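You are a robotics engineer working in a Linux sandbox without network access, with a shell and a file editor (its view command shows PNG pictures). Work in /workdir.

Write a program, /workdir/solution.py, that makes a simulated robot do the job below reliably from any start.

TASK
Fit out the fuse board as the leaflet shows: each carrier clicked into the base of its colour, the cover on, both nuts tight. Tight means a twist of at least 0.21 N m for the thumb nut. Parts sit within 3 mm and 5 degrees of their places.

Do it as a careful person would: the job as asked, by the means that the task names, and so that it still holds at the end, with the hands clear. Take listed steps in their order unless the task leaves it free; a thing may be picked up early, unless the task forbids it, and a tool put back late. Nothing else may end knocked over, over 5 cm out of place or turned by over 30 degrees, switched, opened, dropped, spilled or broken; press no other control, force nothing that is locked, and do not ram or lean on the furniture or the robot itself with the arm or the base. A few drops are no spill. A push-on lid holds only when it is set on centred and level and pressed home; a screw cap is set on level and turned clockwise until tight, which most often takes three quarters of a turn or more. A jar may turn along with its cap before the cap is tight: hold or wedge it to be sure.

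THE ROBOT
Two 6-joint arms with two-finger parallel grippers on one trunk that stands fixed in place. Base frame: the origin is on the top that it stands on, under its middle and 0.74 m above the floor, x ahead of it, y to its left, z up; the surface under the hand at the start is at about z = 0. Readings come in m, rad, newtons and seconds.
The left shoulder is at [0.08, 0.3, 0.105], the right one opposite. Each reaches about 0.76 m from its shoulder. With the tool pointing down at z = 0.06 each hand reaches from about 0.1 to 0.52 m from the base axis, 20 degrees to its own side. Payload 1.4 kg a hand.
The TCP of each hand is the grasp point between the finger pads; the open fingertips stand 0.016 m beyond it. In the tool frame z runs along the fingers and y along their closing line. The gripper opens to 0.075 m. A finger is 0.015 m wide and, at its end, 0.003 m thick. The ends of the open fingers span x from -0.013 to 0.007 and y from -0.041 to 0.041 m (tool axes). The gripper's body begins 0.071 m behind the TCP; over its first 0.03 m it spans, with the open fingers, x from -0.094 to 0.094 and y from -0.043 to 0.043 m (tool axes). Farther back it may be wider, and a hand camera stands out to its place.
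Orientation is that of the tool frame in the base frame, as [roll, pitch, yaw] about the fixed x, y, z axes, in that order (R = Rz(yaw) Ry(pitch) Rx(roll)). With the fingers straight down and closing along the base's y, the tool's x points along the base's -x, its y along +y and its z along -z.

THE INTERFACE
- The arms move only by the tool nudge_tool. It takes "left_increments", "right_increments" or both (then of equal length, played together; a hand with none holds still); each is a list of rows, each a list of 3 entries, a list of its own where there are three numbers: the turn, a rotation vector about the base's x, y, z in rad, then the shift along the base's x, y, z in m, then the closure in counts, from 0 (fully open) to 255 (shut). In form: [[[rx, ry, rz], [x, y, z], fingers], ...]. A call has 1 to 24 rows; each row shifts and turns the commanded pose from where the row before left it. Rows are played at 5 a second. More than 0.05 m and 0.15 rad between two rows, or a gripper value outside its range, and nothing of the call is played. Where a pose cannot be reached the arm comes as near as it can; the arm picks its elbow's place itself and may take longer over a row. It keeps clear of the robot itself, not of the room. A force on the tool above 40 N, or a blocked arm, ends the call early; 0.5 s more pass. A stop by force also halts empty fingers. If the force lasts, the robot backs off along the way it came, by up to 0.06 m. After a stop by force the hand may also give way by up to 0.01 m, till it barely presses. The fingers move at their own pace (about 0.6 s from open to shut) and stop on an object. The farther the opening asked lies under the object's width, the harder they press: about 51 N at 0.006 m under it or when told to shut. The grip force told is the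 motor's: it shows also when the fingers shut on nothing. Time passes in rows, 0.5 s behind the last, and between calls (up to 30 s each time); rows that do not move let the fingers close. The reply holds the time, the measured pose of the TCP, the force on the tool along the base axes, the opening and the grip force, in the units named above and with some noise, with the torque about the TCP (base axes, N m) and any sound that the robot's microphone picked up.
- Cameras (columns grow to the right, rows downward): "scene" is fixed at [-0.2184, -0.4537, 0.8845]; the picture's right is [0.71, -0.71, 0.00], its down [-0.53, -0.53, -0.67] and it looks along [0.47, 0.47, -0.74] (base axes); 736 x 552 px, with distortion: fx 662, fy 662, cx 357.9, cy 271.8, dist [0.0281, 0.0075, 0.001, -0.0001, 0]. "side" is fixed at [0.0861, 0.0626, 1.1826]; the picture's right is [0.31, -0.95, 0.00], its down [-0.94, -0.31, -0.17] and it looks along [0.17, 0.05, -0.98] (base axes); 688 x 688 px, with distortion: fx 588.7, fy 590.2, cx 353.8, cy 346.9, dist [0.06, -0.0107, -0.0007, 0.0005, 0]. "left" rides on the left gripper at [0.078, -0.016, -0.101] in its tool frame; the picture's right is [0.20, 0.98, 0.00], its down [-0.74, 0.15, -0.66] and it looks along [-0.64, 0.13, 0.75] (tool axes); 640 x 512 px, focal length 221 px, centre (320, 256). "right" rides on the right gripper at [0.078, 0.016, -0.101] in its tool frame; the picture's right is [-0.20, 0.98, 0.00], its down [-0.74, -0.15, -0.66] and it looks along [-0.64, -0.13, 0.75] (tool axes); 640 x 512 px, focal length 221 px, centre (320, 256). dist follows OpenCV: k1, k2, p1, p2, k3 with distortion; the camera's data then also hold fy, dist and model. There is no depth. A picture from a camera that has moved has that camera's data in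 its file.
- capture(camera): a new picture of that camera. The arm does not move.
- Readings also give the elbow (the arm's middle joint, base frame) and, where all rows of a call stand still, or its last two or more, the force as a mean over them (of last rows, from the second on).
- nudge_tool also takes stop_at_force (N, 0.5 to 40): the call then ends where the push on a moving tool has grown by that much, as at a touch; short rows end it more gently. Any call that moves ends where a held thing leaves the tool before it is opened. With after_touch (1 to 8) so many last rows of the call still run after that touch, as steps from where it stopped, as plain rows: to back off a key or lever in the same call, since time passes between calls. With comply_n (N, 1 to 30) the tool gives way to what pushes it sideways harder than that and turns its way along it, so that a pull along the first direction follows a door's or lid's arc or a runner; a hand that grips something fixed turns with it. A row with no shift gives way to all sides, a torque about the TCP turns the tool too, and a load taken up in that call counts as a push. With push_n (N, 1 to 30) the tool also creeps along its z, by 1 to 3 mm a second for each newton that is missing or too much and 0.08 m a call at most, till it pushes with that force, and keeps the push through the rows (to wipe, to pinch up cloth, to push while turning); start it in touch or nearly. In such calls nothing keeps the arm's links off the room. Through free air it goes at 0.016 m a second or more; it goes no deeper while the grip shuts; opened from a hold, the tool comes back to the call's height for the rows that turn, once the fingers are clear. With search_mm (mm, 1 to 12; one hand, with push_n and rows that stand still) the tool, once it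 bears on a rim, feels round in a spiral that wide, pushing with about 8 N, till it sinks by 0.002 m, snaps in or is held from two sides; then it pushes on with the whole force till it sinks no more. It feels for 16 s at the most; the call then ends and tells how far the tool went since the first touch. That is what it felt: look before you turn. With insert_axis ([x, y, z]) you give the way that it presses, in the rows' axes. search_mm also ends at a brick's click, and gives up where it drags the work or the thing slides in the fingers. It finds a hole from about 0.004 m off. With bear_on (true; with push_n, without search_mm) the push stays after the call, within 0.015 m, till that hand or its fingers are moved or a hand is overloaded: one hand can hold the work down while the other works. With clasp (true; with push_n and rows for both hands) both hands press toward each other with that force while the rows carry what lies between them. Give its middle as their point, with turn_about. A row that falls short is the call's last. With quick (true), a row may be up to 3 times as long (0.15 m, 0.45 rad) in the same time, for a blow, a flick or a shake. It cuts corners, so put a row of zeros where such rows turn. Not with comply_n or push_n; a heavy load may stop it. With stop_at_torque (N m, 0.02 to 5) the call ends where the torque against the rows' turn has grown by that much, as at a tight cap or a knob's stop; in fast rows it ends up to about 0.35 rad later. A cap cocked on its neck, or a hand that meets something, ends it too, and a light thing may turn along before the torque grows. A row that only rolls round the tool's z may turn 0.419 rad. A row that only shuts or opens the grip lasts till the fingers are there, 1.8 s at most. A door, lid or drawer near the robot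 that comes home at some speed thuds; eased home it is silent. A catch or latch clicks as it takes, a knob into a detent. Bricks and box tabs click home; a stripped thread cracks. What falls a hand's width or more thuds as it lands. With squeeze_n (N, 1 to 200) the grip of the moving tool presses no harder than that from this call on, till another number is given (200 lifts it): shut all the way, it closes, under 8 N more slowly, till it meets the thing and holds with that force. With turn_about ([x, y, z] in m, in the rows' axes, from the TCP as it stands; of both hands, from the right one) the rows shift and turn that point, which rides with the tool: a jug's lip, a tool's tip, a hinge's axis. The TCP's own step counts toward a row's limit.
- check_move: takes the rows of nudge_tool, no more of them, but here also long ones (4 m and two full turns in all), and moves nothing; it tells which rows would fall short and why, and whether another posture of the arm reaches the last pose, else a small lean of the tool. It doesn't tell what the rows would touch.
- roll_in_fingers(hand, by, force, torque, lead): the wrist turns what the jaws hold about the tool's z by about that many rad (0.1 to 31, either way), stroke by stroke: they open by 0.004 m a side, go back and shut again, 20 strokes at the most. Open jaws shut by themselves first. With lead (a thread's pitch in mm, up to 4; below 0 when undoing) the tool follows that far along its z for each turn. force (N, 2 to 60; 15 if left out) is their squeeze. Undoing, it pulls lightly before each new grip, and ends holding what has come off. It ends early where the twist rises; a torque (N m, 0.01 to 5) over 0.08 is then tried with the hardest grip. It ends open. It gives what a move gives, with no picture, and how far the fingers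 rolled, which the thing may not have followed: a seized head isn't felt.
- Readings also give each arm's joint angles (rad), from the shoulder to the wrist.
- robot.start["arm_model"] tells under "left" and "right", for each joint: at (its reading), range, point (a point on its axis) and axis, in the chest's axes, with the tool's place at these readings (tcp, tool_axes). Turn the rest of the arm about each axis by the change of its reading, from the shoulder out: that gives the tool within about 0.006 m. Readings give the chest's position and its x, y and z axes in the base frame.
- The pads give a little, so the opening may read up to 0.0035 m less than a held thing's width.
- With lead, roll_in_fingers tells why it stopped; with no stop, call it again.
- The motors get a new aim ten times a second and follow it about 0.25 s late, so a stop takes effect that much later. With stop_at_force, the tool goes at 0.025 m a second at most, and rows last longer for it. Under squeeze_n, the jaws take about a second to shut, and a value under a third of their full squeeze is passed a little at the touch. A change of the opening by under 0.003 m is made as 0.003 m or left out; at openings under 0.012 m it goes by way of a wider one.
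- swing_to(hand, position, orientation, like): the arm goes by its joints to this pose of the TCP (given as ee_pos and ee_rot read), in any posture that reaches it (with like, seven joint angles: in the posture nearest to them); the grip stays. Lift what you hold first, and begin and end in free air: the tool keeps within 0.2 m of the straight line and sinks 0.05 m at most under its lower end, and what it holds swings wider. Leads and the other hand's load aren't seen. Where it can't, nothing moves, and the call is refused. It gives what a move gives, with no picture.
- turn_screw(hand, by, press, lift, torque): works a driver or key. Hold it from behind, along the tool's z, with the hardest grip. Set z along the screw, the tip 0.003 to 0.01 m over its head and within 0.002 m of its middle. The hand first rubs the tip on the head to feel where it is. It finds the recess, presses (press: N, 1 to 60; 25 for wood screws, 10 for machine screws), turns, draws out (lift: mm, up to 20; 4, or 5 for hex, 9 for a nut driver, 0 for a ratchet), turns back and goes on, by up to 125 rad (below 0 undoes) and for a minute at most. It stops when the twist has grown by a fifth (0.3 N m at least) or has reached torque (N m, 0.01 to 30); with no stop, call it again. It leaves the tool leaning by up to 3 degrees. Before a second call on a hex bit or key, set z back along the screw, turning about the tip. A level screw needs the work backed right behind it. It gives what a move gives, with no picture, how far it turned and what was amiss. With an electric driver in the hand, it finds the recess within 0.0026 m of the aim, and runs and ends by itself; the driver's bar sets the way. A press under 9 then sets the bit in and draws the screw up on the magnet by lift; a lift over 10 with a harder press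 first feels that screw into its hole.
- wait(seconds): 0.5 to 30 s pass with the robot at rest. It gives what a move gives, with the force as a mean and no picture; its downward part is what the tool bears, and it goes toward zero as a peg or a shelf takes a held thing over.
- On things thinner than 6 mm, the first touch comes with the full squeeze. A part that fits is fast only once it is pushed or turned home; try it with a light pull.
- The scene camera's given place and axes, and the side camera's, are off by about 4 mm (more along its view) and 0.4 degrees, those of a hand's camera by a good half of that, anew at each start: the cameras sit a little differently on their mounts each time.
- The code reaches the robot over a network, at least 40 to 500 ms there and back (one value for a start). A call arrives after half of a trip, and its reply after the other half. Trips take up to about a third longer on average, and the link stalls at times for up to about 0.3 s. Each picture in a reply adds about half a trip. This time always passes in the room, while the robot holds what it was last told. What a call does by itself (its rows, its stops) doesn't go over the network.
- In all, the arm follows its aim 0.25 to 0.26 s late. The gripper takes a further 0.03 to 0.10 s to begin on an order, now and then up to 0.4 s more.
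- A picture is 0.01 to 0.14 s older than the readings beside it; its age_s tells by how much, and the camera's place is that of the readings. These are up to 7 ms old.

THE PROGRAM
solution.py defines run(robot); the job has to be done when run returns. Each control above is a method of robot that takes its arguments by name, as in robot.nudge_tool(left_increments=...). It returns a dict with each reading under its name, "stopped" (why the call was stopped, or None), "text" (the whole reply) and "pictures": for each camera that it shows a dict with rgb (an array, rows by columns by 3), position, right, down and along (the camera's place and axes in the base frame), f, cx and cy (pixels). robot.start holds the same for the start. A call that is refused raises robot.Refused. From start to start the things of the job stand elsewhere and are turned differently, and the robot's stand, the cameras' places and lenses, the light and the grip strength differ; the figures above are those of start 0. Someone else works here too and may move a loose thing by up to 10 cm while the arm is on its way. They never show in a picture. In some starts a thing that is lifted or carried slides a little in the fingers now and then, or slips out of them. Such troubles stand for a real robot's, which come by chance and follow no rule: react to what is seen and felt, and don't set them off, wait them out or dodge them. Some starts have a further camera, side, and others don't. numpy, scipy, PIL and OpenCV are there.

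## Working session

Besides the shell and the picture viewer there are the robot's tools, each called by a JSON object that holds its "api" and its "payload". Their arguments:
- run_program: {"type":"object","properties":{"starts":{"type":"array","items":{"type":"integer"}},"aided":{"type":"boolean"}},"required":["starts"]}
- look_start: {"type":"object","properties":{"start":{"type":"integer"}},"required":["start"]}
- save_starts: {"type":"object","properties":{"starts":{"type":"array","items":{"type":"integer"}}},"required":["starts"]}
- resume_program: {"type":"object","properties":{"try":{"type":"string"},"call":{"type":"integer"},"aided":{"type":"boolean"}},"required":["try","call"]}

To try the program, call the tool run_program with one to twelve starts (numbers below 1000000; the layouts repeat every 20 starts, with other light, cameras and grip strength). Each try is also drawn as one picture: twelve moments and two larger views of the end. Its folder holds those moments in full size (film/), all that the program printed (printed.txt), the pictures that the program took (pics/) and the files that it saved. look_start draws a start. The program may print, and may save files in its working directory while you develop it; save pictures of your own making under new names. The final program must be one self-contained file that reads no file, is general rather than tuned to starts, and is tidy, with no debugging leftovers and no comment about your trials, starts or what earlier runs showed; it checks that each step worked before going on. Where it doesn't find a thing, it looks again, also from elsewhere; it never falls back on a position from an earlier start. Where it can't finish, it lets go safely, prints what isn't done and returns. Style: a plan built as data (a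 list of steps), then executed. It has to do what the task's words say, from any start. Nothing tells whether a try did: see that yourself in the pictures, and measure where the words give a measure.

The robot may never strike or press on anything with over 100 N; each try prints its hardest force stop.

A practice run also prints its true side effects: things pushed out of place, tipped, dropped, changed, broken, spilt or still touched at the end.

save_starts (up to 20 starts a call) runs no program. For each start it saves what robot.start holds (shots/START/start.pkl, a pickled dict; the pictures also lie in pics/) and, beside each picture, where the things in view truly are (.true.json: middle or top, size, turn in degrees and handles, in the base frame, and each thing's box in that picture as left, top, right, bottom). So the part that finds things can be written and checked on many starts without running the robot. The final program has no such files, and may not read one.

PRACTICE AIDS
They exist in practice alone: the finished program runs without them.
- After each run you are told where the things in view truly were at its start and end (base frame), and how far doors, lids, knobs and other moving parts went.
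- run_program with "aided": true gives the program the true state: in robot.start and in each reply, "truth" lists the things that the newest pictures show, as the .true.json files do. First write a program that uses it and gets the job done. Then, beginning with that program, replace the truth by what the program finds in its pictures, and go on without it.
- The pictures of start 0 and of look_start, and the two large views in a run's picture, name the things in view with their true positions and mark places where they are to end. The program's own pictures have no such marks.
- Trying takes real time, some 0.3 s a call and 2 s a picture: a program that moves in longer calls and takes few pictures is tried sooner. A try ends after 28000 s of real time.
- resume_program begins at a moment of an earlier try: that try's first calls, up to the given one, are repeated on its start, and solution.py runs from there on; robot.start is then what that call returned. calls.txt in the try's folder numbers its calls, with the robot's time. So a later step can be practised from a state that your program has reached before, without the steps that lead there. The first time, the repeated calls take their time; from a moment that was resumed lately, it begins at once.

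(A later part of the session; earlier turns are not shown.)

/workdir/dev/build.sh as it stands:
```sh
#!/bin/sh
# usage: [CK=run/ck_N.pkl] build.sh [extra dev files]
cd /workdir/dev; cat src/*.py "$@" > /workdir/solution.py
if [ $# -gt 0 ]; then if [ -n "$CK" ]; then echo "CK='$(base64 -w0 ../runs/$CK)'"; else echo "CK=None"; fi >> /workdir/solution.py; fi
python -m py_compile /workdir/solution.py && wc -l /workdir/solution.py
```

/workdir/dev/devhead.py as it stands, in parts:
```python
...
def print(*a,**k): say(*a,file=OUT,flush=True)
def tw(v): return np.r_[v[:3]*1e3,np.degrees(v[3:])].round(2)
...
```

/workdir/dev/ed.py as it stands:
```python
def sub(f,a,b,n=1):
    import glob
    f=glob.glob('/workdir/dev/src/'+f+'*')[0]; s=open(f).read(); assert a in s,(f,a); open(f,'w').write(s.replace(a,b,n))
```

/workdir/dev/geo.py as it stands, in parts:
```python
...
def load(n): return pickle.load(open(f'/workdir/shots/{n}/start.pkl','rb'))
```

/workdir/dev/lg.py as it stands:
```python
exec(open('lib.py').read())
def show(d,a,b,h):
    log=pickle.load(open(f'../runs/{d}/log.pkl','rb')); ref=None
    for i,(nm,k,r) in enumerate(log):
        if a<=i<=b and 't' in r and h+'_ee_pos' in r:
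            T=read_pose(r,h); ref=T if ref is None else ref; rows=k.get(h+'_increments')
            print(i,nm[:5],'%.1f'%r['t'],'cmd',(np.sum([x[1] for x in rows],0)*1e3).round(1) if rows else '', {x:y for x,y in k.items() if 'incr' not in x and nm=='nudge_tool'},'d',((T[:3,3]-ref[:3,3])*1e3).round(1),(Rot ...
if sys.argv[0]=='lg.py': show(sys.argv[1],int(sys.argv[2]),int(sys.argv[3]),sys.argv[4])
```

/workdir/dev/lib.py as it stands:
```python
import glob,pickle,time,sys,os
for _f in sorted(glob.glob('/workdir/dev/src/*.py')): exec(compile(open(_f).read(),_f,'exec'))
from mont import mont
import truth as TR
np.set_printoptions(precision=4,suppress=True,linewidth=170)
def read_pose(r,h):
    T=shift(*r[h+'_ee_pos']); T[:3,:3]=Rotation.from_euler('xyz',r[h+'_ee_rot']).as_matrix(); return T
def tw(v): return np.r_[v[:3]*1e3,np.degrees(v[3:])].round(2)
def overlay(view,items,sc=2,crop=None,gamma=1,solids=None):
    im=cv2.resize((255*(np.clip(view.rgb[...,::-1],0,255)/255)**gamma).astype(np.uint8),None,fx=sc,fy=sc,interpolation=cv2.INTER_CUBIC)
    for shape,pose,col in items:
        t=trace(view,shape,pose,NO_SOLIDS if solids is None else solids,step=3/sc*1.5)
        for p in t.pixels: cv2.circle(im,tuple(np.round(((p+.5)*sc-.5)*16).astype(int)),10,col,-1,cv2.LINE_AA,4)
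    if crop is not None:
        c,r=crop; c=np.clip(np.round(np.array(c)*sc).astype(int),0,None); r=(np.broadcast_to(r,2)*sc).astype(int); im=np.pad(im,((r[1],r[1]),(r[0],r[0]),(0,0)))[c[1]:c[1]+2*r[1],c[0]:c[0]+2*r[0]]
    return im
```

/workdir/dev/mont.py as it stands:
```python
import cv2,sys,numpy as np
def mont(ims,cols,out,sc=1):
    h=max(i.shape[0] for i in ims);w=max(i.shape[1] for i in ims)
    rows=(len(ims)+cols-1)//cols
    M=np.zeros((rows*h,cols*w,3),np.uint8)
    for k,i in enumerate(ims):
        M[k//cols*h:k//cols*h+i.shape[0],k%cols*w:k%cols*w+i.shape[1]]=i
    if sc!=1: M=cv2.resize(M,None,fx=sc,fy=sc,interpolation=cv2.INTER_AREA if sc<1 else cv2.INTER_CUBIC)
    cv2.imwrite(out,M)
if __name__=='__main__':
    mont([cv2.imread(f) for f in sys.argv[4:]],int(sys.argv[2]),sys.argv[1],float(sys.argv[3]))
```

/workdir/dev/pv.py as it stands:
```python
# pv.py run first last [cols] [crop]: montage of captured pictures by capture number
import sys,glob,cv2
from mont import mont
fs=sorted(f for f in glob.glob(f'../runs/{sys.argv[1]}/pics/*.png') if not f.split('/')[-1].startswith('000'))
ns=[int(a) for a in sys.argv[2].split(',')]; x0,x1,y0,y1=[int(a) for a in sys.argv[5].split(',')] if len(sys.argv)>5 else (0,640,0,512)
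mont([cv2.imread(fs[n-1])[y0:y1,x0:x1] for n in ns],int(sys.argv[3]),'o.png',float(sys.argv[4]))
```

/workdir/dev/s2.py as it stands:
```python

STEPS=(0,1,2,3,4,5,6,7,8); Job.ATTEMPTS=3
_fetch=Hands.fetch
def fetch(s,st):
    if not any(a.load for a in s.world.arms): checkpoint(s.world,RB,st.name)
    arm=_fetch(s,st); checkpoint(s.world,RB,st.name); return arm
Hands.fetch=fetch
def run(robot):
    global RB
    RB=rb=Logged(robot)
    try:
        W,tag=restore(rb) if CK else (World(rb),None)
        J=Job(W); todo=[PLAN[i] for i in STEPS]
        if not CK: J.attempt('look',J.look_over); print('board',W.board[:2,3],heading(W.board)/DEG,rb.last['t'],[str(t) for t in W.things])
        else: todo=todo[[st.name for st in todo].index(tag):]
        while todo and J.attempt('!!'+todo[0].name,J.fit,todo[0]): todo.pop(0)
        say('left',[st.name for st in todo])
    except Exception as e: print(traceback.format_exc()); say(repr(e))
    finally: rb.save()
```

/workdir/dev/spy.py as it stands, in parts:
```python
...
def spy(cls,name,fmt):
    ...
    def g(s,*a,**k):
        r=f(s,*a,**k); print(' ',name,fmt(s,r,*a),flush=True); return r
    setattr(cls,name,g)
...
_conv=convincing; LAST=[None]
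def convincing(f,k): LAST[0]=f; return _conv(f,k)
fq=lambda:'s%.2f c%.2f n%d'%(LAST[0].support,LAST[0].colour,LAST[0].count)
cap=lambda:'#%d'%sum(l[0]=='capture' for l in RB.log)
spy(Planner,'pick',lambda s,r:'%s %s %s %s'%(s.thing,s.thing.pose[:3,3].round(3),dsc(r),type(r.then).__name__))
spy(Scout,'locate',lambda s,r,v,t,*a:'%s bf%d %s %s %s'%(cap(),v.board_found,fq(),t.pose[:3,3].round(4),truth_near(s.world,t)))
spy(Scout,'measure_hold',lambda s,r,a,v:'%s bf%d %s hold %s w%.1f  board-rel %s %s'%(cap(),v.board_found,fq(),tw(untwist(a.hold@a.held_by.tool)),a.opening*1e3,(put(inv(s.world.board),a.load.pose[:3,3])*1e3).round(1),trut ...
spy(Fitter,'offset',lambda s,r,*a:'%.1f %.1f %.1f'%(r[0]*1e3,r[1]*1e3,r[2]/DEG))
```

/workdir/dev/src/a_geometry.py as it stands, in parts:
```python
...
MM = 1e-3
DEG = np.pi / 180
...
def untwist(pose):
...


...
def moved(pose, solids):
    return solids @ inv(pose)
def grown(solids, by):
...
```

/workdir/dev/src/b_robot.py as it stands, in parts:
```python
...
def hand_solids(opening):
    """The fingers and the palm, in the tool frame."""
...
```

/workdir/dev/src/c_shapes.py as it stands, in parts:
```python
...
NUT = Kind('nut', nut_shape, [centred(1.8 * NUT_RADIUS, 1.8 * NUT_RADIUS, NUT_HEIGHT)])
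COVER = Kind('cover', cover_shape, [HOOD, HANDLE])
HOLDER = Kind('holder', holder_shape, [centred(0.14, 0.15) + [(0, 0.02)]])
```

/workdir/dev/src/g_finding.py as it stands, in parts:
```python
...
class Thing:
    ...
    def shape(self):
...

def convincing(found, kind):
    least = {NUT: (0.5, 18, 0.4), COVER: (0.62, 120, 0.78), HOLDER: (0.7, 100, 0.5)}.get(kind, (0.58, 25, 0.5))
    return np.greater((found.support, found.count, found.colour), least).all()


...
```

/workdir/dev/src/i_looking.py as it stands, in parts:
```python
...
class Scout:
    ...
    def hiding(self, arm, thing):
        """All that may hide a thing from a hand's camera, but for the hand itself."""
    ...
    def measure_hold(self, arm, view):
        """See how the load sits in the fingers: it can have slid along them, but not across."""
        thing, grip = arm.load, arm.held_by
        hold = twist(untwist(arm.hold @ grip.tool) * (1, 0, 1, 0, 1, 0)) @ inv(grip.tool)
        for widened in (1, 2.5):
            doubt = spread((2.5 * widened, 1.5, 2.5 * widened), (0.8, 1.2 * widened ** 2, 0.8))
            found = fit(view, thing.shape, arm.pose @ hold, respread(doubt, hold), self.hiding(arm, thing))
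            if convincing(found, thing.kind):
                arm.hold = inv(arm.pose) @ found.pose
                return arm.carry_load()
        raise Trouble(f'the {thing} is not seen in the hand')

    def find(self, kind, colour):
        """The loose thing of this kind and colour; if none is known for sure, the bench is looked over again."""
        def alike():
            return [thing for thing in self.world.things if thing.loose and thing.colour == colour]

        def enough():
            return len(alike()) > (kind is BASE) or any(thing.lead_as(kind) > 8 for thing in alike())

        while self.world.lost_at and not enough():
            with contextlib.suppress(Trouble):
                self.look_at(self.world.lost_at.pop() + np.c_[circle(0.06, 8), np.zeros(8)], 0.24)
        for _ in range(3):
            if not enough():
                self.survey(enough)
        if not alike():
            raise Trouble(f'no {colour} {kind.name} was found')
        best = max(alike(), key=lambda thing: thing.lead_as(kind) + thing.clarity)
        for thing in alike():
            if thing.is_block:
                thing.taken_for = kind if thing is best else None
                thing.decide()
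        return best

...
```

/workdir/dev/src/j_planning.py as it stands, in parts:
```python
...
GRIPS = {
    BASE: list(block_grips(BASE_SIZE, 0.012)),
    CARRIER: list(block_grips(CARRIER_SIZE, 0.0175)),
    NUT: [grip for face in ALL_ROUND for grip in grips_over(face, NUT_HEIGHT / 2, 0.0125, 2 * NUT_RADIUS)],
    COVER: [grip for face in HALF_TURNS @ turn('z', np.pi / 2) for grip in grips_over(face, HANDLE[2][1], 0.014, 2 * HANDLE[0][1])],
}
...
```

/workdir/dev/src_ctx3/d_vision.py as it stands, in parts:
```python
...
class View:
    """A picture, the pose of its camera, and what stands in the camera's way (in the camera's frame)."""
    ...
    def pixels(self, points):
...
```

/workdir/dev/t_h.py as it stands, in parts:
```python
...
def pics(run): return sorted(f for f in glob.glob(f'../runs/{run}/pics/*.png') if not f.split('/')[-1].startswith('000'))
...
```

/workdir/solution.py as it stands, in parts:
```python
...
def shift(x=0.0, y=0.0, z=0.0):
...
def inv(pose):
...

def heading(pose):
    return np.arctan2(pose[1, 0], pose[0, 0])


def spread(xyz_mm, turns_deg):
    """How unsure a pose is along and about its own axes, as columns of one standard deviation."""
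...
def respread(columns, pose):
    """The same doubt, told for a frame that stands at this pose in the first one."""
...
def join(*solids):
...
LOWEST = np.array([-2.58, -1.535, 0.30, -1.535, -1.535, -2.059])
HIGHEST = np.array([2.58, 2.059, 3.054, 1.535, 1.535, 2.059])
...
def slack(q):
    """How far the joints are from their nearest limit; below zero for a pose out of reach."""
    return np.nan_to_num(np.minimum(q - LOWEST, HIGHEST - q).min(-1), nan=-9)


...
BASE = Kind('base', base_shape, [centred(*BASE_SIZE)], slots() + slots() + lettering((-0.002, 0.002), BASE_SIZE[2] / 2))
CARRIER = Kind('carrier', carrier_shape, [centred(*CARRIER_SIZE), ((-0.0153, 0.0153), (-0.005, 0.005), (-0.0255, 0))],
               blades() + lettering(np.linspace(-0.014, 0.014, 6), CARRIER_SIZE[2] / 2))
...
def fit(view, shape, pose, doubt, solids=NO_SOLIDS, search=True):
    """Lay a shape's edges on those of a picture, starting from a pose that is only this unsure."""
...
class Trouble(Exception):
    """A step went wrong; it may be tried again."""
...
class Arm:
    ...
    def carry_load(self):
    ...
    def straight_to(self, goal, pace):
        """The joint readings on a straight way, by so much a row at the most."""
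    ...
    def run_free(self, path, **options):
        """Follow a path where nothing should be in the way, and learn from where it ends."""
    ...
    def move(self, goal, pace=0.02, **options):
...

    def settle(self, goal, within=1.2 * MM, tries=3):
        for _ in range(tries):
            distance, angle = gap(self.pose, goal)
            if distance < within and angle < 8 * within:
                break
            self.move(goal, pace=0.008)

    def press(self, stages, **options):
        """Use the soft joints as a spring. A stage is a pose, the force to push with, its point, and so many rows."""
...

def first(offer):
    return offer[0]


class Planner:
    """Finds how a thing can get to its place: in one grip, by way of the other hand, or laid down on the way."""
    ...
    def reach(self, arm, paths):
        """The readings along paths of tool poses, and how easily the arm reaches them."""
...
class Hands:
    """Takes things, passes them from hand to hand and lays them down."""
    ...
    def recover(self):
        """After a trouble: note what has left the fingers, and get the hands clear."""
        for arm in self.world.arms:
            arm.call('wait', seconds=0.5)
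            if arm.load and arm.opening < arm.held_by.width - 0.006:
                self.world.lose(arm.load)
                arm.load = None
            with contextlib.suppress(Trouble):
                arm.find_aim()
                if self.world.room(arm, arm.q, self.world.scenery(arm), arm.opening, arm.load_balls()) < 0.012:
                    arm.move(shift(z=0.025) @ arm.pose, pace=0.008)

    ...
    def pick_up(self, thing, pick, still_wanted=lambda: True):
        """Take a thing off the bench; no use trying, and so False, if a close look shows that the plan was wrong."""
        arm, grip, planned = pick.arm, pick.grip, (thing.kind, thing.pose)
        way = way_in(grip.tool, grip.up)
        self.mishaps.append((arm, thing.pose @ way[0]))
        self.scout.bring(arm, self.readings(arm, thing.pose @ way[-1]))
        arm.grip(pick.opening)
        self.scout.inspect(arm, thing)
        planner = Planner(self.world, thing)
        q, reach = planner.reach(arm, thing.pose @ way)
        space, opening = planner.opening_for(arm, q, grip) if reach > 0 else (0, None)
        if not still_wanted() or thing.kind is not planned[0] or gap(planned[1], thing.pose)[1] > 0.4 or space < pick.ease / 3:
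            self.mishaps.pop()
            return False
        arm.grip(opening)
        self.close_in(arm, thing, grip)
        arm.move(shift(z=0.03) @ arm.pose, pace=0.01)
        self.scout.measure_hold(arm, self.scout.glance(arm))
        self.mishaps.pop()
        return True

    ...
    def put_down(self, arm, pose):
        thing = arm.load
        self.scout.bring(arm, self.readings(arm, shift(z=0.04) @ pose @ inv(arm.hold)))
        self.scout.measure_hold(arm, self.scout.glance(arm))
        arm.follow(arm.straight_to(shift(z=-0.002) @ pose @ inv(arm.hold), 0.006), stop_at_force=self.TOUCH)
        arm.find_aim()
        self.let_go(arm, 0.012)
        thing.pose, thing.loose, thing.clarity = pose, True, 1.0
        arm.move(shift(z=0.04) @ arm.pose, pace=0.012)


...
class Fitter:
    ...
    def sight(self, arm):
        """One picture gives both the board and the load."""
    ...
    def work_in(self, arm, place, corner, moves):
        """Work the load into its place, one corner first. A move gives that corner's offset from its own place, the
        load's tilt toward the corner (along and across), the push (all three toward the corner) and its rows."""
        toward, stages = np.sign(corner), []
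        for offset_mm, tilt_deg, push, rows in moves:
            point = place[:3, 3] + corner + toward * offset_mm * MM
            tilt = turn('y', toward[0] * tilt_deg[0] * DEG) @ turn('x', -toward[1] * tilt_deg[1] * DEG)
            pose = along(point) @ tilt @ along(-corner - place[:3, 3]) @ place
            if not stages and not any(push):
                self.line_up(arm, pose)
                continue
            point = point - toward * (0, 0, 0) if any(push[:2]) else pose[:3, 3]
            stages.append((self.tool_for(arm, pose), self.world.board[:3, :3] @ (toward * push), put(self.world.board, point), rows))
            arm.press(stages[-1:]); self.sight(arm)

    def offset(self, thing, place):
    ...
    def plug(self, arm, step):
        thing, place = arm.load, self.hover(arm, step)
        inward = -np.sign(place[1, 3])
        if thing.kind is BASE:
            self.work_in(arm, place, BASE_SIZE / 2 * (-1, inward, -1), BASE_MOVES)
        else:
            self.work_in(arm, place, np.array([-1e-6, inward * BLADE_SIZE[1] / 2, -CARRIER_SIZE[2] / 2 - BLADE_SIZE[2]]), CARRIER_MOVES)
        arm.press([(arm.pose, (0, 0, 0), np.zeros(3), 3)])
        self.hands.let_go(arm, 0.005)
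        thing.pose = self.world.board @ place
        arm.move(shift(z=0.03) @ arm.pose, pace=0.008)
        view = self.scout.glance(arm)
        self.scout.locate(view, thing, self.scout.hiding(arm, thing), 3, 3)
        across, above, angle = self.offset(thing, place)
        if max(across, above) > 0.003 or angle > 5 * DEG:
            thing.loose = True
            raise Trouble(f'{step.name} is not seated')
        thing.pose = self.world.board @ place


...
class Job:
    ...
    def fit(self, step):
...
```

View /workdir/dev/o.png

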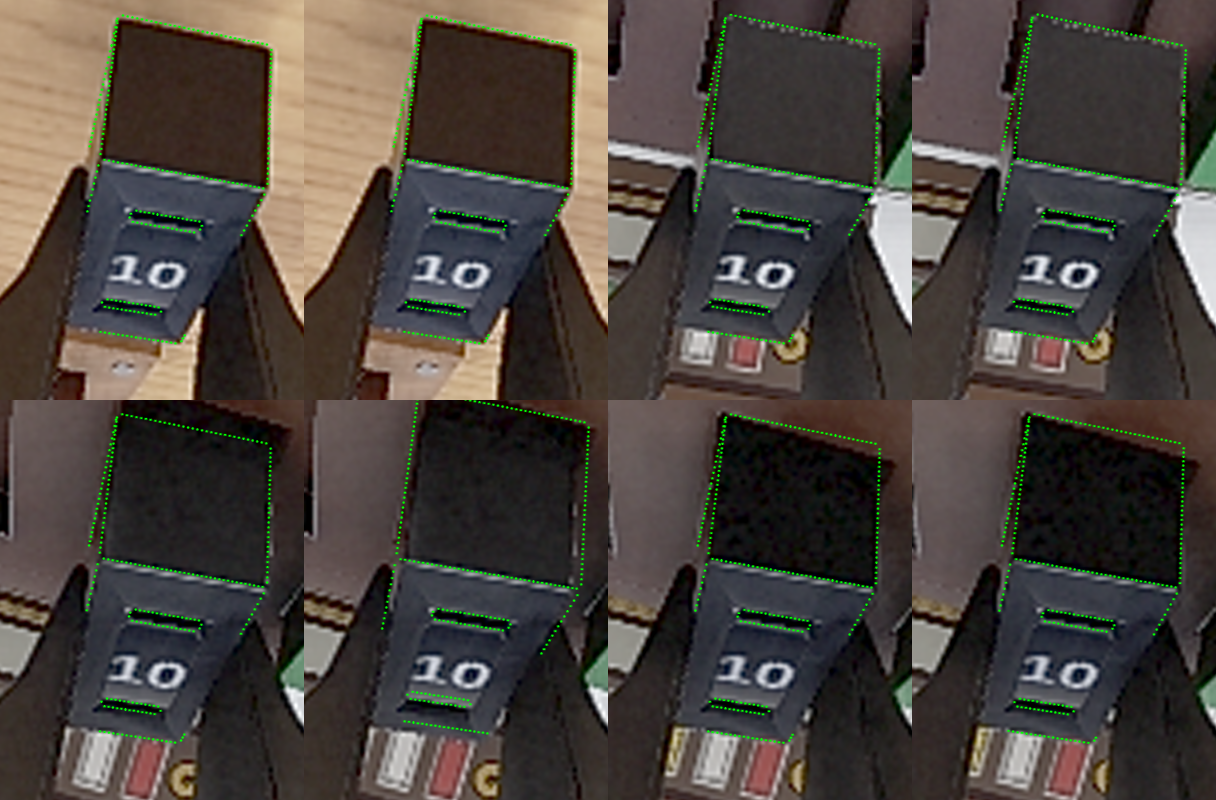

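```bash
cd /workdir/dev && python - <<'E'
from ed import sub
s=open('src/i_looking.py').read()
a=s.index("        for widened in (1, 2.5):\n"); b=s.index("    def find(self, kind")
s=s[:a]+'''        solids, best = self.hiding(arm, thing), (0, None)
        for mm, degrees, liking in ((0.8, 0.5, 0.09), (2.5, 1.5, 0.03), (7, 7, 0)):
            doubt = respread(spread((mm, min(mm, 1.5), mm), (0.6, degrees, 0.6)), hold)
            found = fit(view, thing.shape, arm.pose @ hold, doubt, solids, search=mm > 1)
            if convincing(found, thing.kind):
                best = max(best, (found.support + 0.3 * found.colour + liking, found.pose), key=first)
        if not best[0]:
            raise Trouble(f'the {thing} is not seen in the hand')
        arm.hold = inv(arm.pose) @ best[1]
        arm.carry_load()

'''+s[b:]
open('src/i_looking.py','w').write(s)
sub('j_','''def first(offer):
    return offer[0]


''','')
sub('a_','''def heading(''','''def first(offer):
    return offer[0]


def heading(''')
sub('b_','''    """How far the joints are from their nearest limit; below zero for a pose out of reach."""
    return np.nan_to_num(np.minimum(q - LOWEST, HIGHEST - q).min(-1), nan=-9)''','''    """How far the joints are from their nearest limit, the stretched elbow counting less; below zero if out of reach."""
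    return np.nan_to_num(np.minimum((q - LOWEST) * (1, 1, 0.4, 1, 1, 1), HIGHEST - q).min(-1), nan=-9)''')
sub('f_','''    def settle(''','''    def lift(self, height):
        """Go straight up, as far as that is within reach."""
        path = self.straight_to(shift(z=height) @ self.pose, 0.008)
        self.run_free(np.r_[[self.q], path[slack(path) > -0.02]])

    def settle(''')
sub('k_','arm.move(shift(z=0.025) @ arm.pose, pace=0.008)','arm.lift(0.025)')
sub('k_','arm.move(shift(z=0.03) @ arm.pose, pace=0.01)','arm.lift(0.03)')
sub('k_','arm.move(shift(z=0.04) @ arm.pose, pace=0.012)','arm.lift(0.04)')
sub('l_','arm.move(shift(z=0.03) @ arm.pose, pace=0.008)','arm.lift(0.03)')
sub('l_',"            arm.press(stages[-1:]); self.sight(arm)\n","            if arm.load.kind is CARRIER: arm.press(stages[-1:]); self.sight(arm)\n        if arm.load.kind is BASE: arm.press(stages)\n        self.sight(arm)\n")
s=open('spy.py').read()
s=s.replace("def convincing(f,k): LAST[0]=f; return _conv(f,k)","def convincing(f,k): LAST[0]=f; ALL.append(f); return _conv(f,k)\nALL=[]")
s=s.replace("'%s bf%d %s hold %s w%.1f  board-rel %s %s'%(cap(),v.board_found,fq(),","'%s bf%d %s hold %s w%.1f rel %s %s'%(cap(),v.board_found,'/'.join('%.0f'%(100*f.support) for f in ALL[-3:]),").replace("print(' ',name,","print(' ',name[:4],")
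s=s.replace("cap=lambda:'#%d'%sum(l[0]=='capture' for l in RB.log)","cap=lambda:'%d#%d'%(RB.n,sum(l[0]=='capture' for l in RB.log))")
s+='''
_rec=Hands.recover
def rec(s): print(''.join(l for l in traceback.format_exc().splitlines(True) if 'File' in l).replace('  File "solution.py", ','').replace('\\n',' <')); _rec(s)
Hands.recover=rec
'''
open('spy.py','w').write(s)
E
sed -i 's/Job.ATTEMPTS=3/Job.ATTEMPTS=2/' s2.py; CK=016_start0/ck_208.pkl ./build.sh devhead.py spy.py s2.py; sed -n 205,211p ../runs/016_start0/calls.txt | cut -c1-120
```

```text
2128 /workdir/solution.py
205 296.4 s nudge_tool
206 297.3 s nudge_tool
207 298.7 s nudge_tool
208 298.8 s capture
209 302.9 s nudge_tool
210 303.9 s nudge_tool
211 303.9 s capture
```

{"api": "resume_program", "payload": {"try": "016_start0", "call": 208, "aided": true}}

```text
start 0: the program ran to its end; ended at 437 s after 94 calls; force stops 0; side effects: fb fuse30 is still touched; picture: runs/017_start0/film.png
truly, at the start (base frame, m): fuse base middle [0.328, 0.2, 0.012], turned -174.0 degrees; fuse base middle [0.317, 0.031, 0.012], turned 106.0 degrees; fuse base middle [0.258, 0.14, 0.012], turned 115.0 degrees; fuse base middle [0.465, 0.286, 0.012], turned 13.0 degrees; fuse base middle [0.227, 0.194, 0.012], turned 94.0 degrees; fuse base middle [0.263, 0.279, 0.012], turned 80.0 degrees; fuse cover middle [0.346, 0.507, 0.032], turned 164.0 degrees; fuse carrier middle [0.189, -0.115, 0.011], turned 2.0 degrees; fuse carrier middle [0.313, -0.052, 0.011], turned -38.0 degrees; fuse carrier middle [0.225, -0.043, 0.011], turned 3.0 degrees; fuse carrier middle [0.184, 0.104, 0.011], turned 55.0 degrees; fuse carrier middle [0.354, -0.403, 0.011], turned 87.0 degrees; fuse carrier middle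 [0.139, -0.042, 0.011], turned -41.0 degrees; thumb nut middle [0.191, -0.318, 0.008], turned 20.0 degrees; thumb nut middle [0.121, -0.183, 0.008], turned 101.0 degrees; carrier holder middle [0.375, -0.235, 0.01], turned -90.0 degrees
truly, at the end (base frame, m): fuse base middle [0.483, 0.147, 0.044], turned -90.0 degrees; fuse base middle [0.483, 0.108, 0.044], turned 90.0 degrees; fuse base middle [0.483, 0.069, 0.044], turned 90.0 degrees; fuse base middle [0.483, 0.03, 0.044], turned 90.0 degrees; fuse base middle [0.483, -0.008, 0.044], turned 90.0 degrees; fuse base middle [0.483, -0.047, 0.044], turned 90.0 degrees; fuse cover middle [0.346, 0.507, 0.032], turned 164.0 degrees; fuse carrier middle [0.274, -0.071, 0.054], turned -106.0 degrees; fuse carrier middle [0.313, -0.052, 0.011], turned -38.0 degrees; fuse carrier middle [0.225, -0.043, 0.011], turned 3.0 degrees; fuse carrier middle [0.184, 0.104, 0.011], turned 55.0 degrees; fuse carrier middle [0.354, -0.403, 0.011], turned 87.0 degrees; fuse carrier middle [0.139, -0.042, 0.011], turned -41.0 degrees; thumb nut middle [0.191, -0.318, 0.008], turned 20.0 degrees; thumb nut middle [0.121, -0.183, 0.008], turned 101.0 degrees; carrier holder middle [0.375, -0.235, 0.01], turned -90.0 degrees
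left ['the red carrier', 'the white carrier', 'the yellow carrier']
```

```bash
cd /workdir/dev && cut -c1-190 ../runs/017*/out.txt | head -70
```

```text
== the black base t=299 call 208
  pick black base [0.23  0.195 0.015] ls30:0.86 NoneType
  loca 211#1 bf1 s0.89 c0.96 n75 [0.2327 0.1969 0.0113]  base [0.227, 0.194, 0.012] y94.0 t0
  loca 214#2 bf1 s0.83 c0.95 n100 [0.2322 0.1966 0.0114]  base [0.227, 0.194, 0.012] y94.0 t0
  meas 220#3 bf1 80/80/80 hold [-1.49  0.36 -0.83  1.12 -0.46 -0.27] w21.2 rel [-256.   145.4   42. ]  base [0.226, 0.196, 0.042] y93.0 t0
== the black base t=316 call 220
  meas 223#4 bf1 75/76/75 hold [-1.45  0.19 -0.87  1.06 -0.55  0.72] w21.2 rel [ -1.7 -56.6  80.8]  base [0.479, -0.007, 0.082] y90.0 t1
  meas 226#5 bf1 71/69/61 hold [-0.76 -0.24 -1.8   0.4  -0.1   0.01] w21.2 rel [ -0.3 -58.9  59.5]  base [0.483, -0.009, 0.06] y90.0 t10
  meas 231#6 bf1 79/79/71 hold [-1.03  0.09 -1.42  0.79 -0.24  0.4 ] w21.2 rel [ -0.  -57.7  44.5]  base [0.483, -0.008, 0.045] y90.0 t0
  loca 235#7 bf1 s0.86 c0.94 n80 [ 0.4907 -0.0014  0.0426]  base [0.483, -0.008, 0.044] y90.0 t0
  offs 1.1 -1.4 0.3
== the blue base t=337 call 235
  pick blue base [0.266 0.281 0.014] ls12:0.85 PutDown
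  loca 238#8 bf1 s0.95 c0.99 n76 [0.2669 0.2822 0.0116]  base [0.263, 0.279, 0.012] y80.0 t0
  loca 241#9 bf1 s0.83 c0.93 n120 [0.2674 0.2822 0.0106]  base [0.263, 0.279, 0.012] y80.0 t0
  meas 246#10 bf1 85/86/83 hold [-1.69  0.06 -0.4  -0.19 -0.46  0.29] w20.9 rel [-217.1  230.    41.3]  base [0.265, 0.281, 0.042] y80.0 t0
  meas 248#11 bf1 83/81/81 hold [-1.98  0.21  0.03 -0.04 -0.57  0.49] w20.9 rel [-193.1  -14.8   51.8]  base [0.288, 0.034, 0.053] y100.0 t1
  pick blue base [0.296 0.037 0.012] rs24:0.85 NoneType
  loca 255#12 bf1 s0.91 c0.94 n79 [0.2953 0.0374 0.0108]  base [0.287, 0.034, 0.012] y101.0 t0
  loca 258#13 bf1 s0.84 c0.95 n99 [0.2954 0.0377 0.0107]  base [0.287, 0.034, 0.012] y101.0 t0
  meas 264#14 bf1 83/83/83 hold [-0.94  0.47 -0.41 -0.04 -0.71  0.47] w20.9 rel [-194.7  -16.1   34.4]  base [0.286, 0.035, 0.036] y101.0 t1
== the blue base t=383 call 264
  meas 267#15 bf1 79/85/72 hold [-0.75  0.64 -0.67 -0.84 -0.91  0.32] w20.9 rel [ -1.9 -97.4  82.2]  base [0.479, -0.047, 0.083] y90.0 t1
  meas 270#16 bf1 82/81/63 hold [-1.16  0.39 -0.17 -0.5  -0.93  0.21] w20.9 rel [  1.1 -99.8  60.6]  base [0.481, -0.049, 0.062] y89.0 t10
  meas 275#17 bf1 87/87/71 hold [-0.52  0.73 -0.91 -0.43 -0.68  0.6 ] w20.9 rel [  1.5 -97.2  42.8]  base [0.483, -0.047, 0.044] y90.0 t1
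  loca 279#18 bf1 s0.92 c0.96 n82 [ 0.491  -0.0402  0.0433]  base [0.483, -0.047, 0.044] y90.0 t0
  offs 1.0 -0.7 0.5
== the red carrier t=403 call 279
  pick red carrier [ 0.207 -0.12   0.005] re12:0.53 HandOver
  loca 282#19 bf1 s0.83 c0.98 n123 [ 0.2049 -0.1123  0.0111] rrier [0.189, -0.115, 0.011] y2.0 t90
  loca 285#20 bf1 s0.86 c0.97 n133 [ 0.2045 -0.1122  0.0116] rrier [0.189, -0.115, 0.011] y2.0 t90
  meas 293#21 bf1 81/81/81 hold [-0.46  0.89  0.39 -0.21 -0.22  0.12] w47.1 rel [-286.8 -165.3   39.8] rrier [0.188, -0.116, 0.04] y38.0 t90
!!the red carrier: the red carrier is not seen in the hand
line 2015, in attempt <line 2027, in fit <line 2114, in fetch <line 1762, in fetch <line 1856, in hand_over <line 2089, in g <line 1393, in measure_hold <
!!the red carrier: the red carrier is not seen in the hand
line 2015, in attempt <line 2027, in fit <line 2114, in fetch <line 1753, in fetch <line 1777, in go_on <line 1856, in hand_over <line 2089, in g <line 1393, in measure_hold <
```

```bash
cd /workdir/dev && python pv.py 017_start0 20,21,22,23 2 1.5 130,510,130,400; python lg.py 017_start0 1 30 right | cut -c1-150 | tail -22
```

```text
1 nudge 302.9 cmd  {} d [0. 0. 0.] [0. 0. 0.] F [ 1. -0.  0.] w4.6 
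2 nudge 303.9 cmd  {'squeeze_n': 200} d [0. 0. 0.] [0. 0. 0.] F [ 0. -0.  0.] w4.6 
4 nudge 307.3 cmd  {'squeeze_n': 200} d [0. 0. 0.] [0. 0. 0.] F [ 0. -1.  0.] w4.6 
5 nudge 308.9 cmd  {} d [0. 0. 0.] [0. 0. 0.] F [-0.  0. -1.] w4.6 
7 nudge 310.1 cmd  {} d [0. 0. 0.] [0. 0. 0.] F [-0.  0. -0.] w4.6 
8 nudge 311.7 cmd  {'stop_at_force': 15} d [0. 0. 0.] [0. 0. 0.] F [ 0.  0. -0.] w4.6 
9 nudge 312.5 cmd  {} d [0. 0. 0.] [0. 0. 0.] F [-0.  1. -0.] w4.6 
10 nudge 313.9 cmd  {'squeeze_n': 200} d [0. 0. 0.] [0. 0. 0.] F [ 0.  0. -1.] w4.6 
11 nudge 315.5 cmd  {} d [-0.1  0.1  0. ] [0. 0. 0.] F [0. 0. 1.] w4.6 
13 nudge 319.9 cmd  {} d [-0.1  0.1  0. ] [0. 0. 0.] F [ 1.  0. -0.] w4.6 
14 nudge 322.1 cmd  {} d [-0.1  0.   0. ] [0. 0. 0.] F [1. 0. 0.] w4.6 
16 nudge 324.7 cmd  {} d [-0.1  0.   0. ] [0. 0. 0.] F [-1. -0.  0.] w4.6 
17 nudge 325.5 cmd  {} d [-0.1  0.   0. ] [0. 0. 0.] F [ 1.  1. -0.] w4.6 
19 nudge 327.0 cmd  {} d [-0.1  0.2  0. ] [0. 0. 0.] F [ 1. -0. -1.] w4.6 
20 nudge 327.8 cmd  {} d [-0.1  0.1  0. ] [0. 0. 0.] F [ 0.  1. -0.] w4.6 
21 nudge 328.6 cmd  {} d [-0.1  0.1  0. ] [0. 0. 0.] F [0. 0. 0.] w4.6 
22 nudge 332.8 cmd  {} d [-0.2  0.   0. ] [0. 0. 0.] F [ 0. -0.  0.] w4.6 
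24 nudge 334.7 cmd  {} d [-0.2  0.1  0. ] [0. 0. 0.] F [0. 0. 0.] w4.6 
25 nudge 335.6 cmd  {'squeeze_n': 200} d [-0.2  0.1  0. ] [0. 0. 0.] F [-1.  1. -0.] w4.6 
26 nudge 337.2 cmd  {} d [-0.2  0.1  0. ] [0. 0. 0.] F [0. 0. 0.] w4.6 
28 nudge 343.6 cmd  {} d [-0.2  0.1  0. ] [0. 0. 0.] F [ 0. -1.  0.] w4.6 
29 nudge 344.5 cmd  {'squeeze_n': 200} d [-0.2  0.1  0. ] [0. 0. 0.] F [0. 1. 1.] w4.6 
```

View /workdir/dev/o.png

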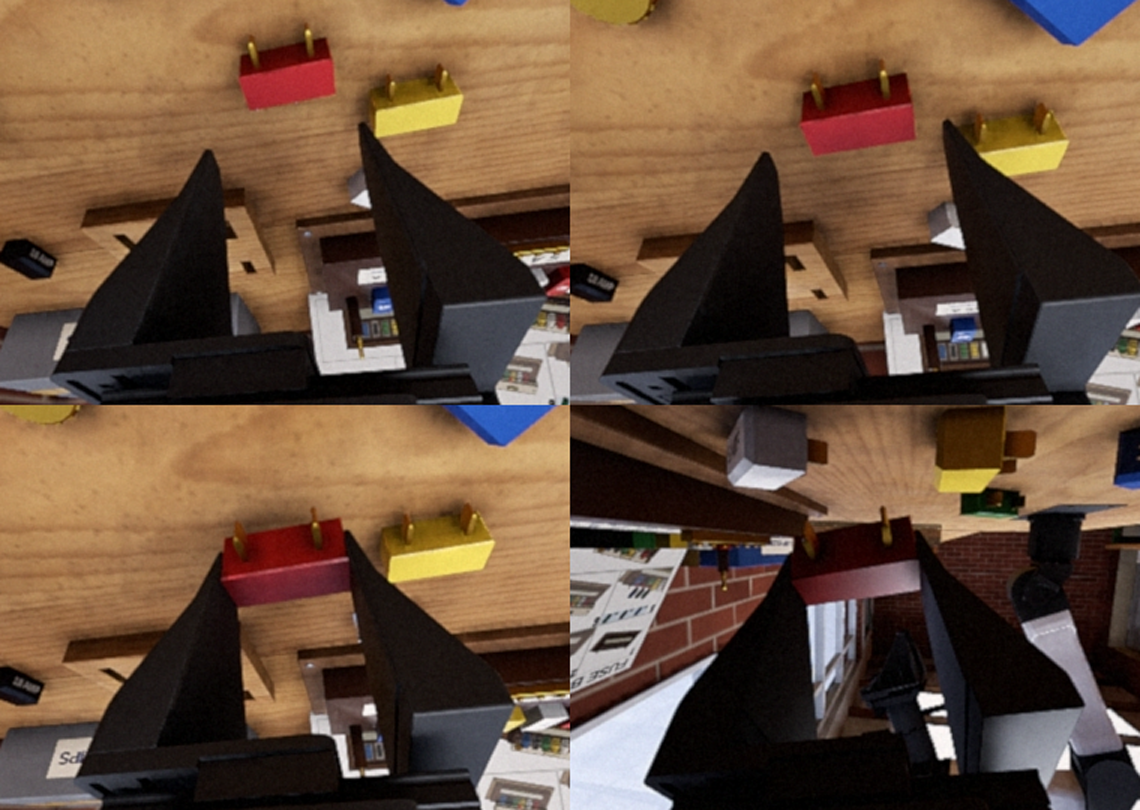

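```bash
cd /workdir/dev && python - <<'E'
from ed import sub
sub('g_','''def convincing(found, kind):
    least = {NUT: (0.5, 18, 0.4), COVER: (0.62, 120, 0.78), HOLDER: (0.7, 100, 0.5)}.get(kind, (0.58, 25, 0.5))
    return np.greater((found.support, found.count, found.colour), least).all()
''','''def convincing(found, kind, by_colour=True):
    """Whether a fit is good enough; off the bench, shade and glare may take the colour from a thing."""
    least = {NUT: (0.5, 18, 0.4), COVER: (0.62, 120, 0.78), HOLDER: (0.7, 100, 0.5)}.get(kind, (0.58, 25, 0.5))
    return np.greater((found.support, found.count, found.colour if by_colour else 1), least).all()
''')
sub('i_','''            if convincing(found, thing.kind):
                best =''','''            if convincing(found, thing.kind, by_colour=False):
                best =''')
sub('i_','''        if convincing(found, thing.kind):
            thing.pose = found.pose
        return found.colour > 0.4
''','''        seen = convincing(found, thing.kind, by_colour=thing.loose)
        if seen:
            thing.pose = found.pose
        return seen or found.colour > 0.4
''')
s=open('spy.py').read()
s=s.replace("def convincing(f,k): LAST[0]=f; ALL.append(f); return _conv(f,k)","def convincing(f,k,**o): LAST[0]=f; ALL.append(f); return _conv(f,k,**o)")
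open('spy.py','w').write(s)
E
CK=017_start0/ck_279.pkl ./build.sh devhead.py spy.py s2.py; sed -n 1,2p ../runs/017_start0/calls.txt;  sed -n 279,280p ../runs/017_start0/calls.txt
```

```text
2130 /workdir/solution.py
1 1.2 s nudge_tool
2 2.0 s swing_to
279 403.1 s capture
280 407.4 s nudge_tool
```

{"api": "resume_program", "payload": {"try": "017_start0", "call": 279, "aided": true}}

```text
start 0: the program ran to its end; ended at 510 s after 87 calls; force stops 0; side effects: none; picture: runs/018_start0/film.png
truly, at the start (base frame, m): fuse base middle [0.328, 0.2, 0.012], turned -174.0 degrees; fuse base middle [0.317, 0.031, 0.012], turned 106.0 degrees; fuse base middle [0.258, 0.14, 0.012], turned 115.0 degrees; fuse base middle [0.465, 0.286, 0.012], turned 13.0 degrees; fuse base middle [0.227, 0.194, 0.012], turned 94.0 degrees; fuse base middle [0.263, 0.279, 0.012], turned 80.0 degrees; fuse cover middle [0.346, 0.507, 0.032], turned 164.0 degrees; fuse carrier middle [0.189, -0.115, 0.011], turned 2.0 degrees; fuse carrier middle [0.313, -0.052, 0.011], turned -38.0 degrees; fuse carrier middle [0.225, -0.043, 0.011], turned 3.0 degrees; fuse carrier middle [0.184, 0.104, 0.011], turned 55.0 degrees; fuse carrier middle [0.354, -0.403, 0.011], turned 87.0 degrees; fuse carrier middle [0.139, -0.042, 0.011], turned -41.0 degrees; thumb nut middle [0.191, -0.318, 0.008], turned 20.0 degrees; thumb nut middle [0.121, -0.183, 0.008], turned 101.0 degrees; carrier holder middle [0.375, -0.235, 0.01], turned -90.0 degrees
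truly, at the end (base frame, m): fuse base middle [0.483, 0.148, 0.044], turned -91.0 degrees; fuse base middle [0.483, 0.108, 0.044], turned 90.0 degrees; fuse base middle [0.483, 0.069, 0.044], turned 90.0 degrees; fuse base middle [0.483, 0.03, 0.044], turned 90.0 degrees; fuse base middle [0.483, -0.008, 0.044], turned 90.0 degrees; fuse base middle [0.483, -0.047, 0.044], turned 90.0 degrees; fuse cover middle [0.346, 0.507, 0.032], turned 164.0 degrees; fuse carrier middle [0.482, 0.148, 0.067], turned -91.0 degrees; fuse carrier middle [0.313, -0.052, 0.011], turned -38.0 degrees; fuse carrier middle [0.225, -0.043, 0.011], turned 3.0 degrees; fuse carrier middle [0.184, 0.104, 0.011], turned 55.0 degrees; fuse carrier middle [0.354, -0.403, 0.011], turned 87.0 degrees; fuse carrier middle [0.139, -0.042, 0.011], turned -41.0 degrees; thumb nut middle [0.191, -0.318, 0.008], turned 20.0 degrees; thumb nut middle [0.121, -0.183, 0.008], turned 101.0 degrees; leaflet middle [0.668, 0.072, 0.133], turned -91.0 degrees
left ['the red carrier', 'the white carrier', 'the yellow carrier']
```

```bash
cd /workdir/dev && cut -c1-190 ../runs/018*/out.txt | head -70
```

```text
== the red carrier t=403 call 279
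  pick red carrier [ 0.207 -0.12   0.005] re12:0.53 HandOver
  loca 282#1 bf1 s0.84 c0.98 n124 [ 0.2047 -0.1125  0.0114] rrier [0.189, -0.115, 0.011] y2.0 t90
  loca 285#2 bf1 s0.84 c0.97 n132 [ 0.2046 -0.1122  0.0115] rrier [0.189, -0.115, 0.011] y2.0 t90
  meas 293#3 bf1 80/81/81 hold [-0.12  0.84  0.57 -0.45 -0.33 -0.16] w47.1 rel [-285.  -165.2   40.4] rrier [0.19, -0.116, 0.04] y21.0 t90
  meas 298#4 bf1 68/80/80 hold [-0.73  0.87  0.44 -0.42  3.35  0.07] w47.1 rel [-209.8 -114.    59.8] rrier [0.275, -0.07, 0.054] y-104.0 t49
  loca 302#5 bf1 s0.80 c0.78 n88 [ 0.2781 -0.0595  0.0611] rrier [0.275, -0.07, 0.055] y-103.0 t46
  loca 304#6 bf1 s0.75 c0.80 n111 [ 0.2791 -0.0608  0.0599] rrier [0.275, -0.07, 0.055] y-103.0 t46
  meas 311#7 bf1 65/83/83 hold [-4.5  -0.28  1.63 -0.99  2.56  0.83] w21.2 rel [-208.5 -115.9   59.2] rrier [0.275, -0.071, 0.055] y-103.0 t46
== the red carrier t=448 call 311
  meas 315#8 bf1 80/80/80 hold [-4.71 -0.18  1.87 -1.08  2.59  0.22] w21.2 rel [  0.5  97.5 113.4] rrier [0.483, 0.148, 0.107] y-90.0 t4
  meas 318#9 bf1 83/84/52 hold [-4.58 -0.16  1.6  -0.41  2.32  0.14] w21.2 rel [-0.5 97.6 84.2] rrier [0.482, 0.148, 0.078] y-91.0 t4
  meas 321#10 bf1 86/86/51 hold [-4.91 -0.13  2.29 -0.62  2.71  0.3 ] w21.2 rel [-0.8 97.6 77.2] rrier [0.482, 0.148, 0.072] y-90.0 t4
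  meas 323#11 bf1 87/88/67 hold [-4.95 -0.06  2.31 -0.79  2.66  0.16] w21.2 rel [-1.2 98.  74.5] rrier [0.481, 0.148, 0.069] y-90.0 t5
  meas 325#12 bf1 88/88/61 hold [-4.89 -0.05  2.18 -0.85  2.6  -0.01] w21.2 rel [-1.2 98.1 72.4] rrier [0.481, 0.148, 0.067] y-90.0 t5
  meas 326#13 bf1 88/88/70 hold [-4.88 -0.05  2.15 -0.8   2.58 -0.01] w21.2 rel [-1.2 98.1 72.4] rrier [0.481, 0.148, 0.067] y-90.0 t5
  loca 330#14 bf1 s0.85 c0.88 n96 [0.4878 0.1549 0.0729] rrier [0.482, 0.148, 0.067] y-90.0 t3
  offs 0.5 5.1 3.4
!!the red carrier: the red carrier is not seated
line 2017, in attempt <line 2029, in fit <line 1970, in plug <
== the red carrier t=475 call 332
  pick red carrier [0.488 0.155 0.073] ls24:0.70 NoneType
  loca 336#15 bf1 s0.81 c0.87 n87 [0.488  0.1552 0.0705] rrier [0.482, 0.148, 0.067] y-90.0 t3
  loca 339#16 bf1 s0.82 c0.84 n98 [0.4868 0.1549 0.074 ] rrier [0.482, 0.148, 0.067] y-90.0 t3
  meas 345#17 bf1 77/74/62 hold [-1.29 -0.04 -1.16  0.01 -0.62  0.12] w21.2 rel [ -1.7  98.3 104.2] rrier [0.481, 0.148, 0.098] y-90.0 t3
== the red carrier t=490 call 345
  meas 347#18 bf1 78/76/56 hold [-1.55  0.04 -0.85 -0.38 -0.98 -0.02] w21.2 rel [ -1.3  98.6 105.6] rrier [0.481, 0.148, 0.099] y-91.0 t3
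  meas 350#19 bf1 75/67/56 hold [-1.63  0.08 -0.82 -0.32 -1.75 -0.1 ] w21.2 rel [-0.4 99.4 85.5] rrier [0.482, 0.149, 0.079] y-91.0 t3
  meas 355#20 bf1 83/86/50 hold [-1.73  0.21 -0.12 -0.29 -1.32 -0.43] w21.2 rel [-0.9 98.4 74.1] rrier [0.481, 0.148, 0.068] y-91.0 t3
  meas 357#21 bf1 85/85/70 hold [-1.74  0.21 -0.17 -0.16 -1.19 -0.42] w21.2 rel [-1.1 98.2 73.2] rrier [0.482, 0.148, 0.067] y-91.0 t4
  meas 359#22 bf1 83/87/73 hold [-1.6   0.17 -0.51 -0.18 -1.58 -0.34] w21.2 rel [-1.3 98.  72.6] rrier [0.482, 0.148, 0.066] y-91.0 t4
  meas 360#23 bf1 84/87/72 hold [-1.77  0.23 -0.09 -0.2  -1.31 -0.48] w21.2 rel [-1.1 98.1 72.3] rrier [0.482, 0.148, 0.066] y-91.0 t4
  loca 364#24 bf1 s0.82 c0.88 n118 [0.4878 0.1556 0.0726] rrier [0.482, 0.148, 0.067] y-91.0 t2
  offs 1.0 4.8 3.7
!!the red carrier: the red carrier is not seated
line 2017, in attempt <line 2029, in fit <line 1970, in plug <
```

```bash
cd /workdir/dev && python lg.py 018_start0 37 50 left | cut -c1-150; cat > t_h2.py <<'E'
exec(open('t_h.py').read())
grip=[g for g in GRIPS[CARRIER] if g.final and abs(g.pitch-24*DEG)<.01][0]; ims=[]
ck=pickle.load(open('../runs/018_start0/ck_311.pkl','rb')); hold=ck['arms'][0]['hold']; print(GRIPS[CARRIER][ck['arms'][0]['held_by']].pitch/DEG)
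def handview(run,n,opening):
    log=pickle.load(open(f'../runs/{run}/log.pkl','rb')); caps=[l for l in log if l[0]=='capture']; h=caps[n-1][1]['camera']; mount=ck['arms'][h=='right']['mount']
    p={**caps[n-1][2]['pictures'][h],'rgb':cv2.imread(pics(run)[n-1])[...,::-1]}
    return View(p,mount,moved(inv(mount),grown(hand_solids(opening),2*MM)))
for n in (8,9,12):
    v=handview('018_start0',n,.021); sh=CARRIER.shape('red')
    f=fit(v,sh,hold,respread(spread((2,.7,2),(.5,2,.5)),hold)); print(n,'%.2f %.2f %d'%(f.support,f.colour,f.count),tw(untwist(inv(hold)@f.pose)))
    ims.append(overlay(v,[(sh,f.pose,(0,255,0))] if n!=9 else [],6,(v.pixels(hold[:3,3])-(0,5),(36,58)),.7))
mont(ims,3,'o.png',1)
E
python t_h2.py
```

```text
37 nudge 461.0 cmd [ -1.   -3.9 -20.8] {} d [0. 0. 0.] [0. 0. 0.] F [ 4. -1.  1.] w21.2 
38 nudge 461.8 cmd [-0.5 -2.   0.6] {} d [ 0.3 -1.3 -1.2] [-0.1 -0.2 -0.2] F [ 3. -1.  0.] w21.2 
40 nudge 463.1 cmd [ 0.5 -0.1 -2.8] {} d [ 0.8 -1.9 -1.5] [ 0.2 -0.5  0.1] F [-2.  1. -1.] w21.2 
41 nudge 464.3 cmd [ -6.1   2.2 -17.7] {} d [-0.8 -1.5 -8.3] [ 0.5 -0.2  0.2] F [2. 0. 2.] w21.2 
43 nudge 466.0 cmd [-16.9   6.  -27.9] {} d [ -1.8  -1.2 -11.9] [ 0.4 -0.6  0.3] F [ 5. -2. 11.] w21.2 
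45 nudge 467.7 cmd [-40.4  13.9 -52.6] {} d [ -5.2   1.2 -19.2] [0.8 0.5 0.3] F [ 1. -0. 26.] w21.2 
48 nudge 470.2 cmd [ 53.  -19.   74.1] {} d [ -1.3  -1.  -13.3] [ 0.2 -0.8  0.1] F [-6.  2.  0.] w21.2 
49 nudge 471.1 cmd [0. 0. 0.] {'squeeze_n': 200} d [ -1.4  -1.  -13.1] [ 0.3 -0.9  0.2] F [-2.  1.  0.] w27.1 
50 nudge 472.7 cmd [ 8.2 -3.4 39. ] {} d [ 0.9 -1.4 19.6] [ 0.  -1.4  0.2] F [-5.  2. -3.] w27.1 
18.0
8 0.83 0.65 79 [-0.06  0.07 -0.03 -0.12 -0.1  -0.21]
9 0.81 0.70 79 [-0.31 -0.07 -0.18 -0.13 -0.04  0.44]
12 0.82 0.67 78 [-0.5  -0.18 -0.43 -0.14 -0.22  0.56]
```

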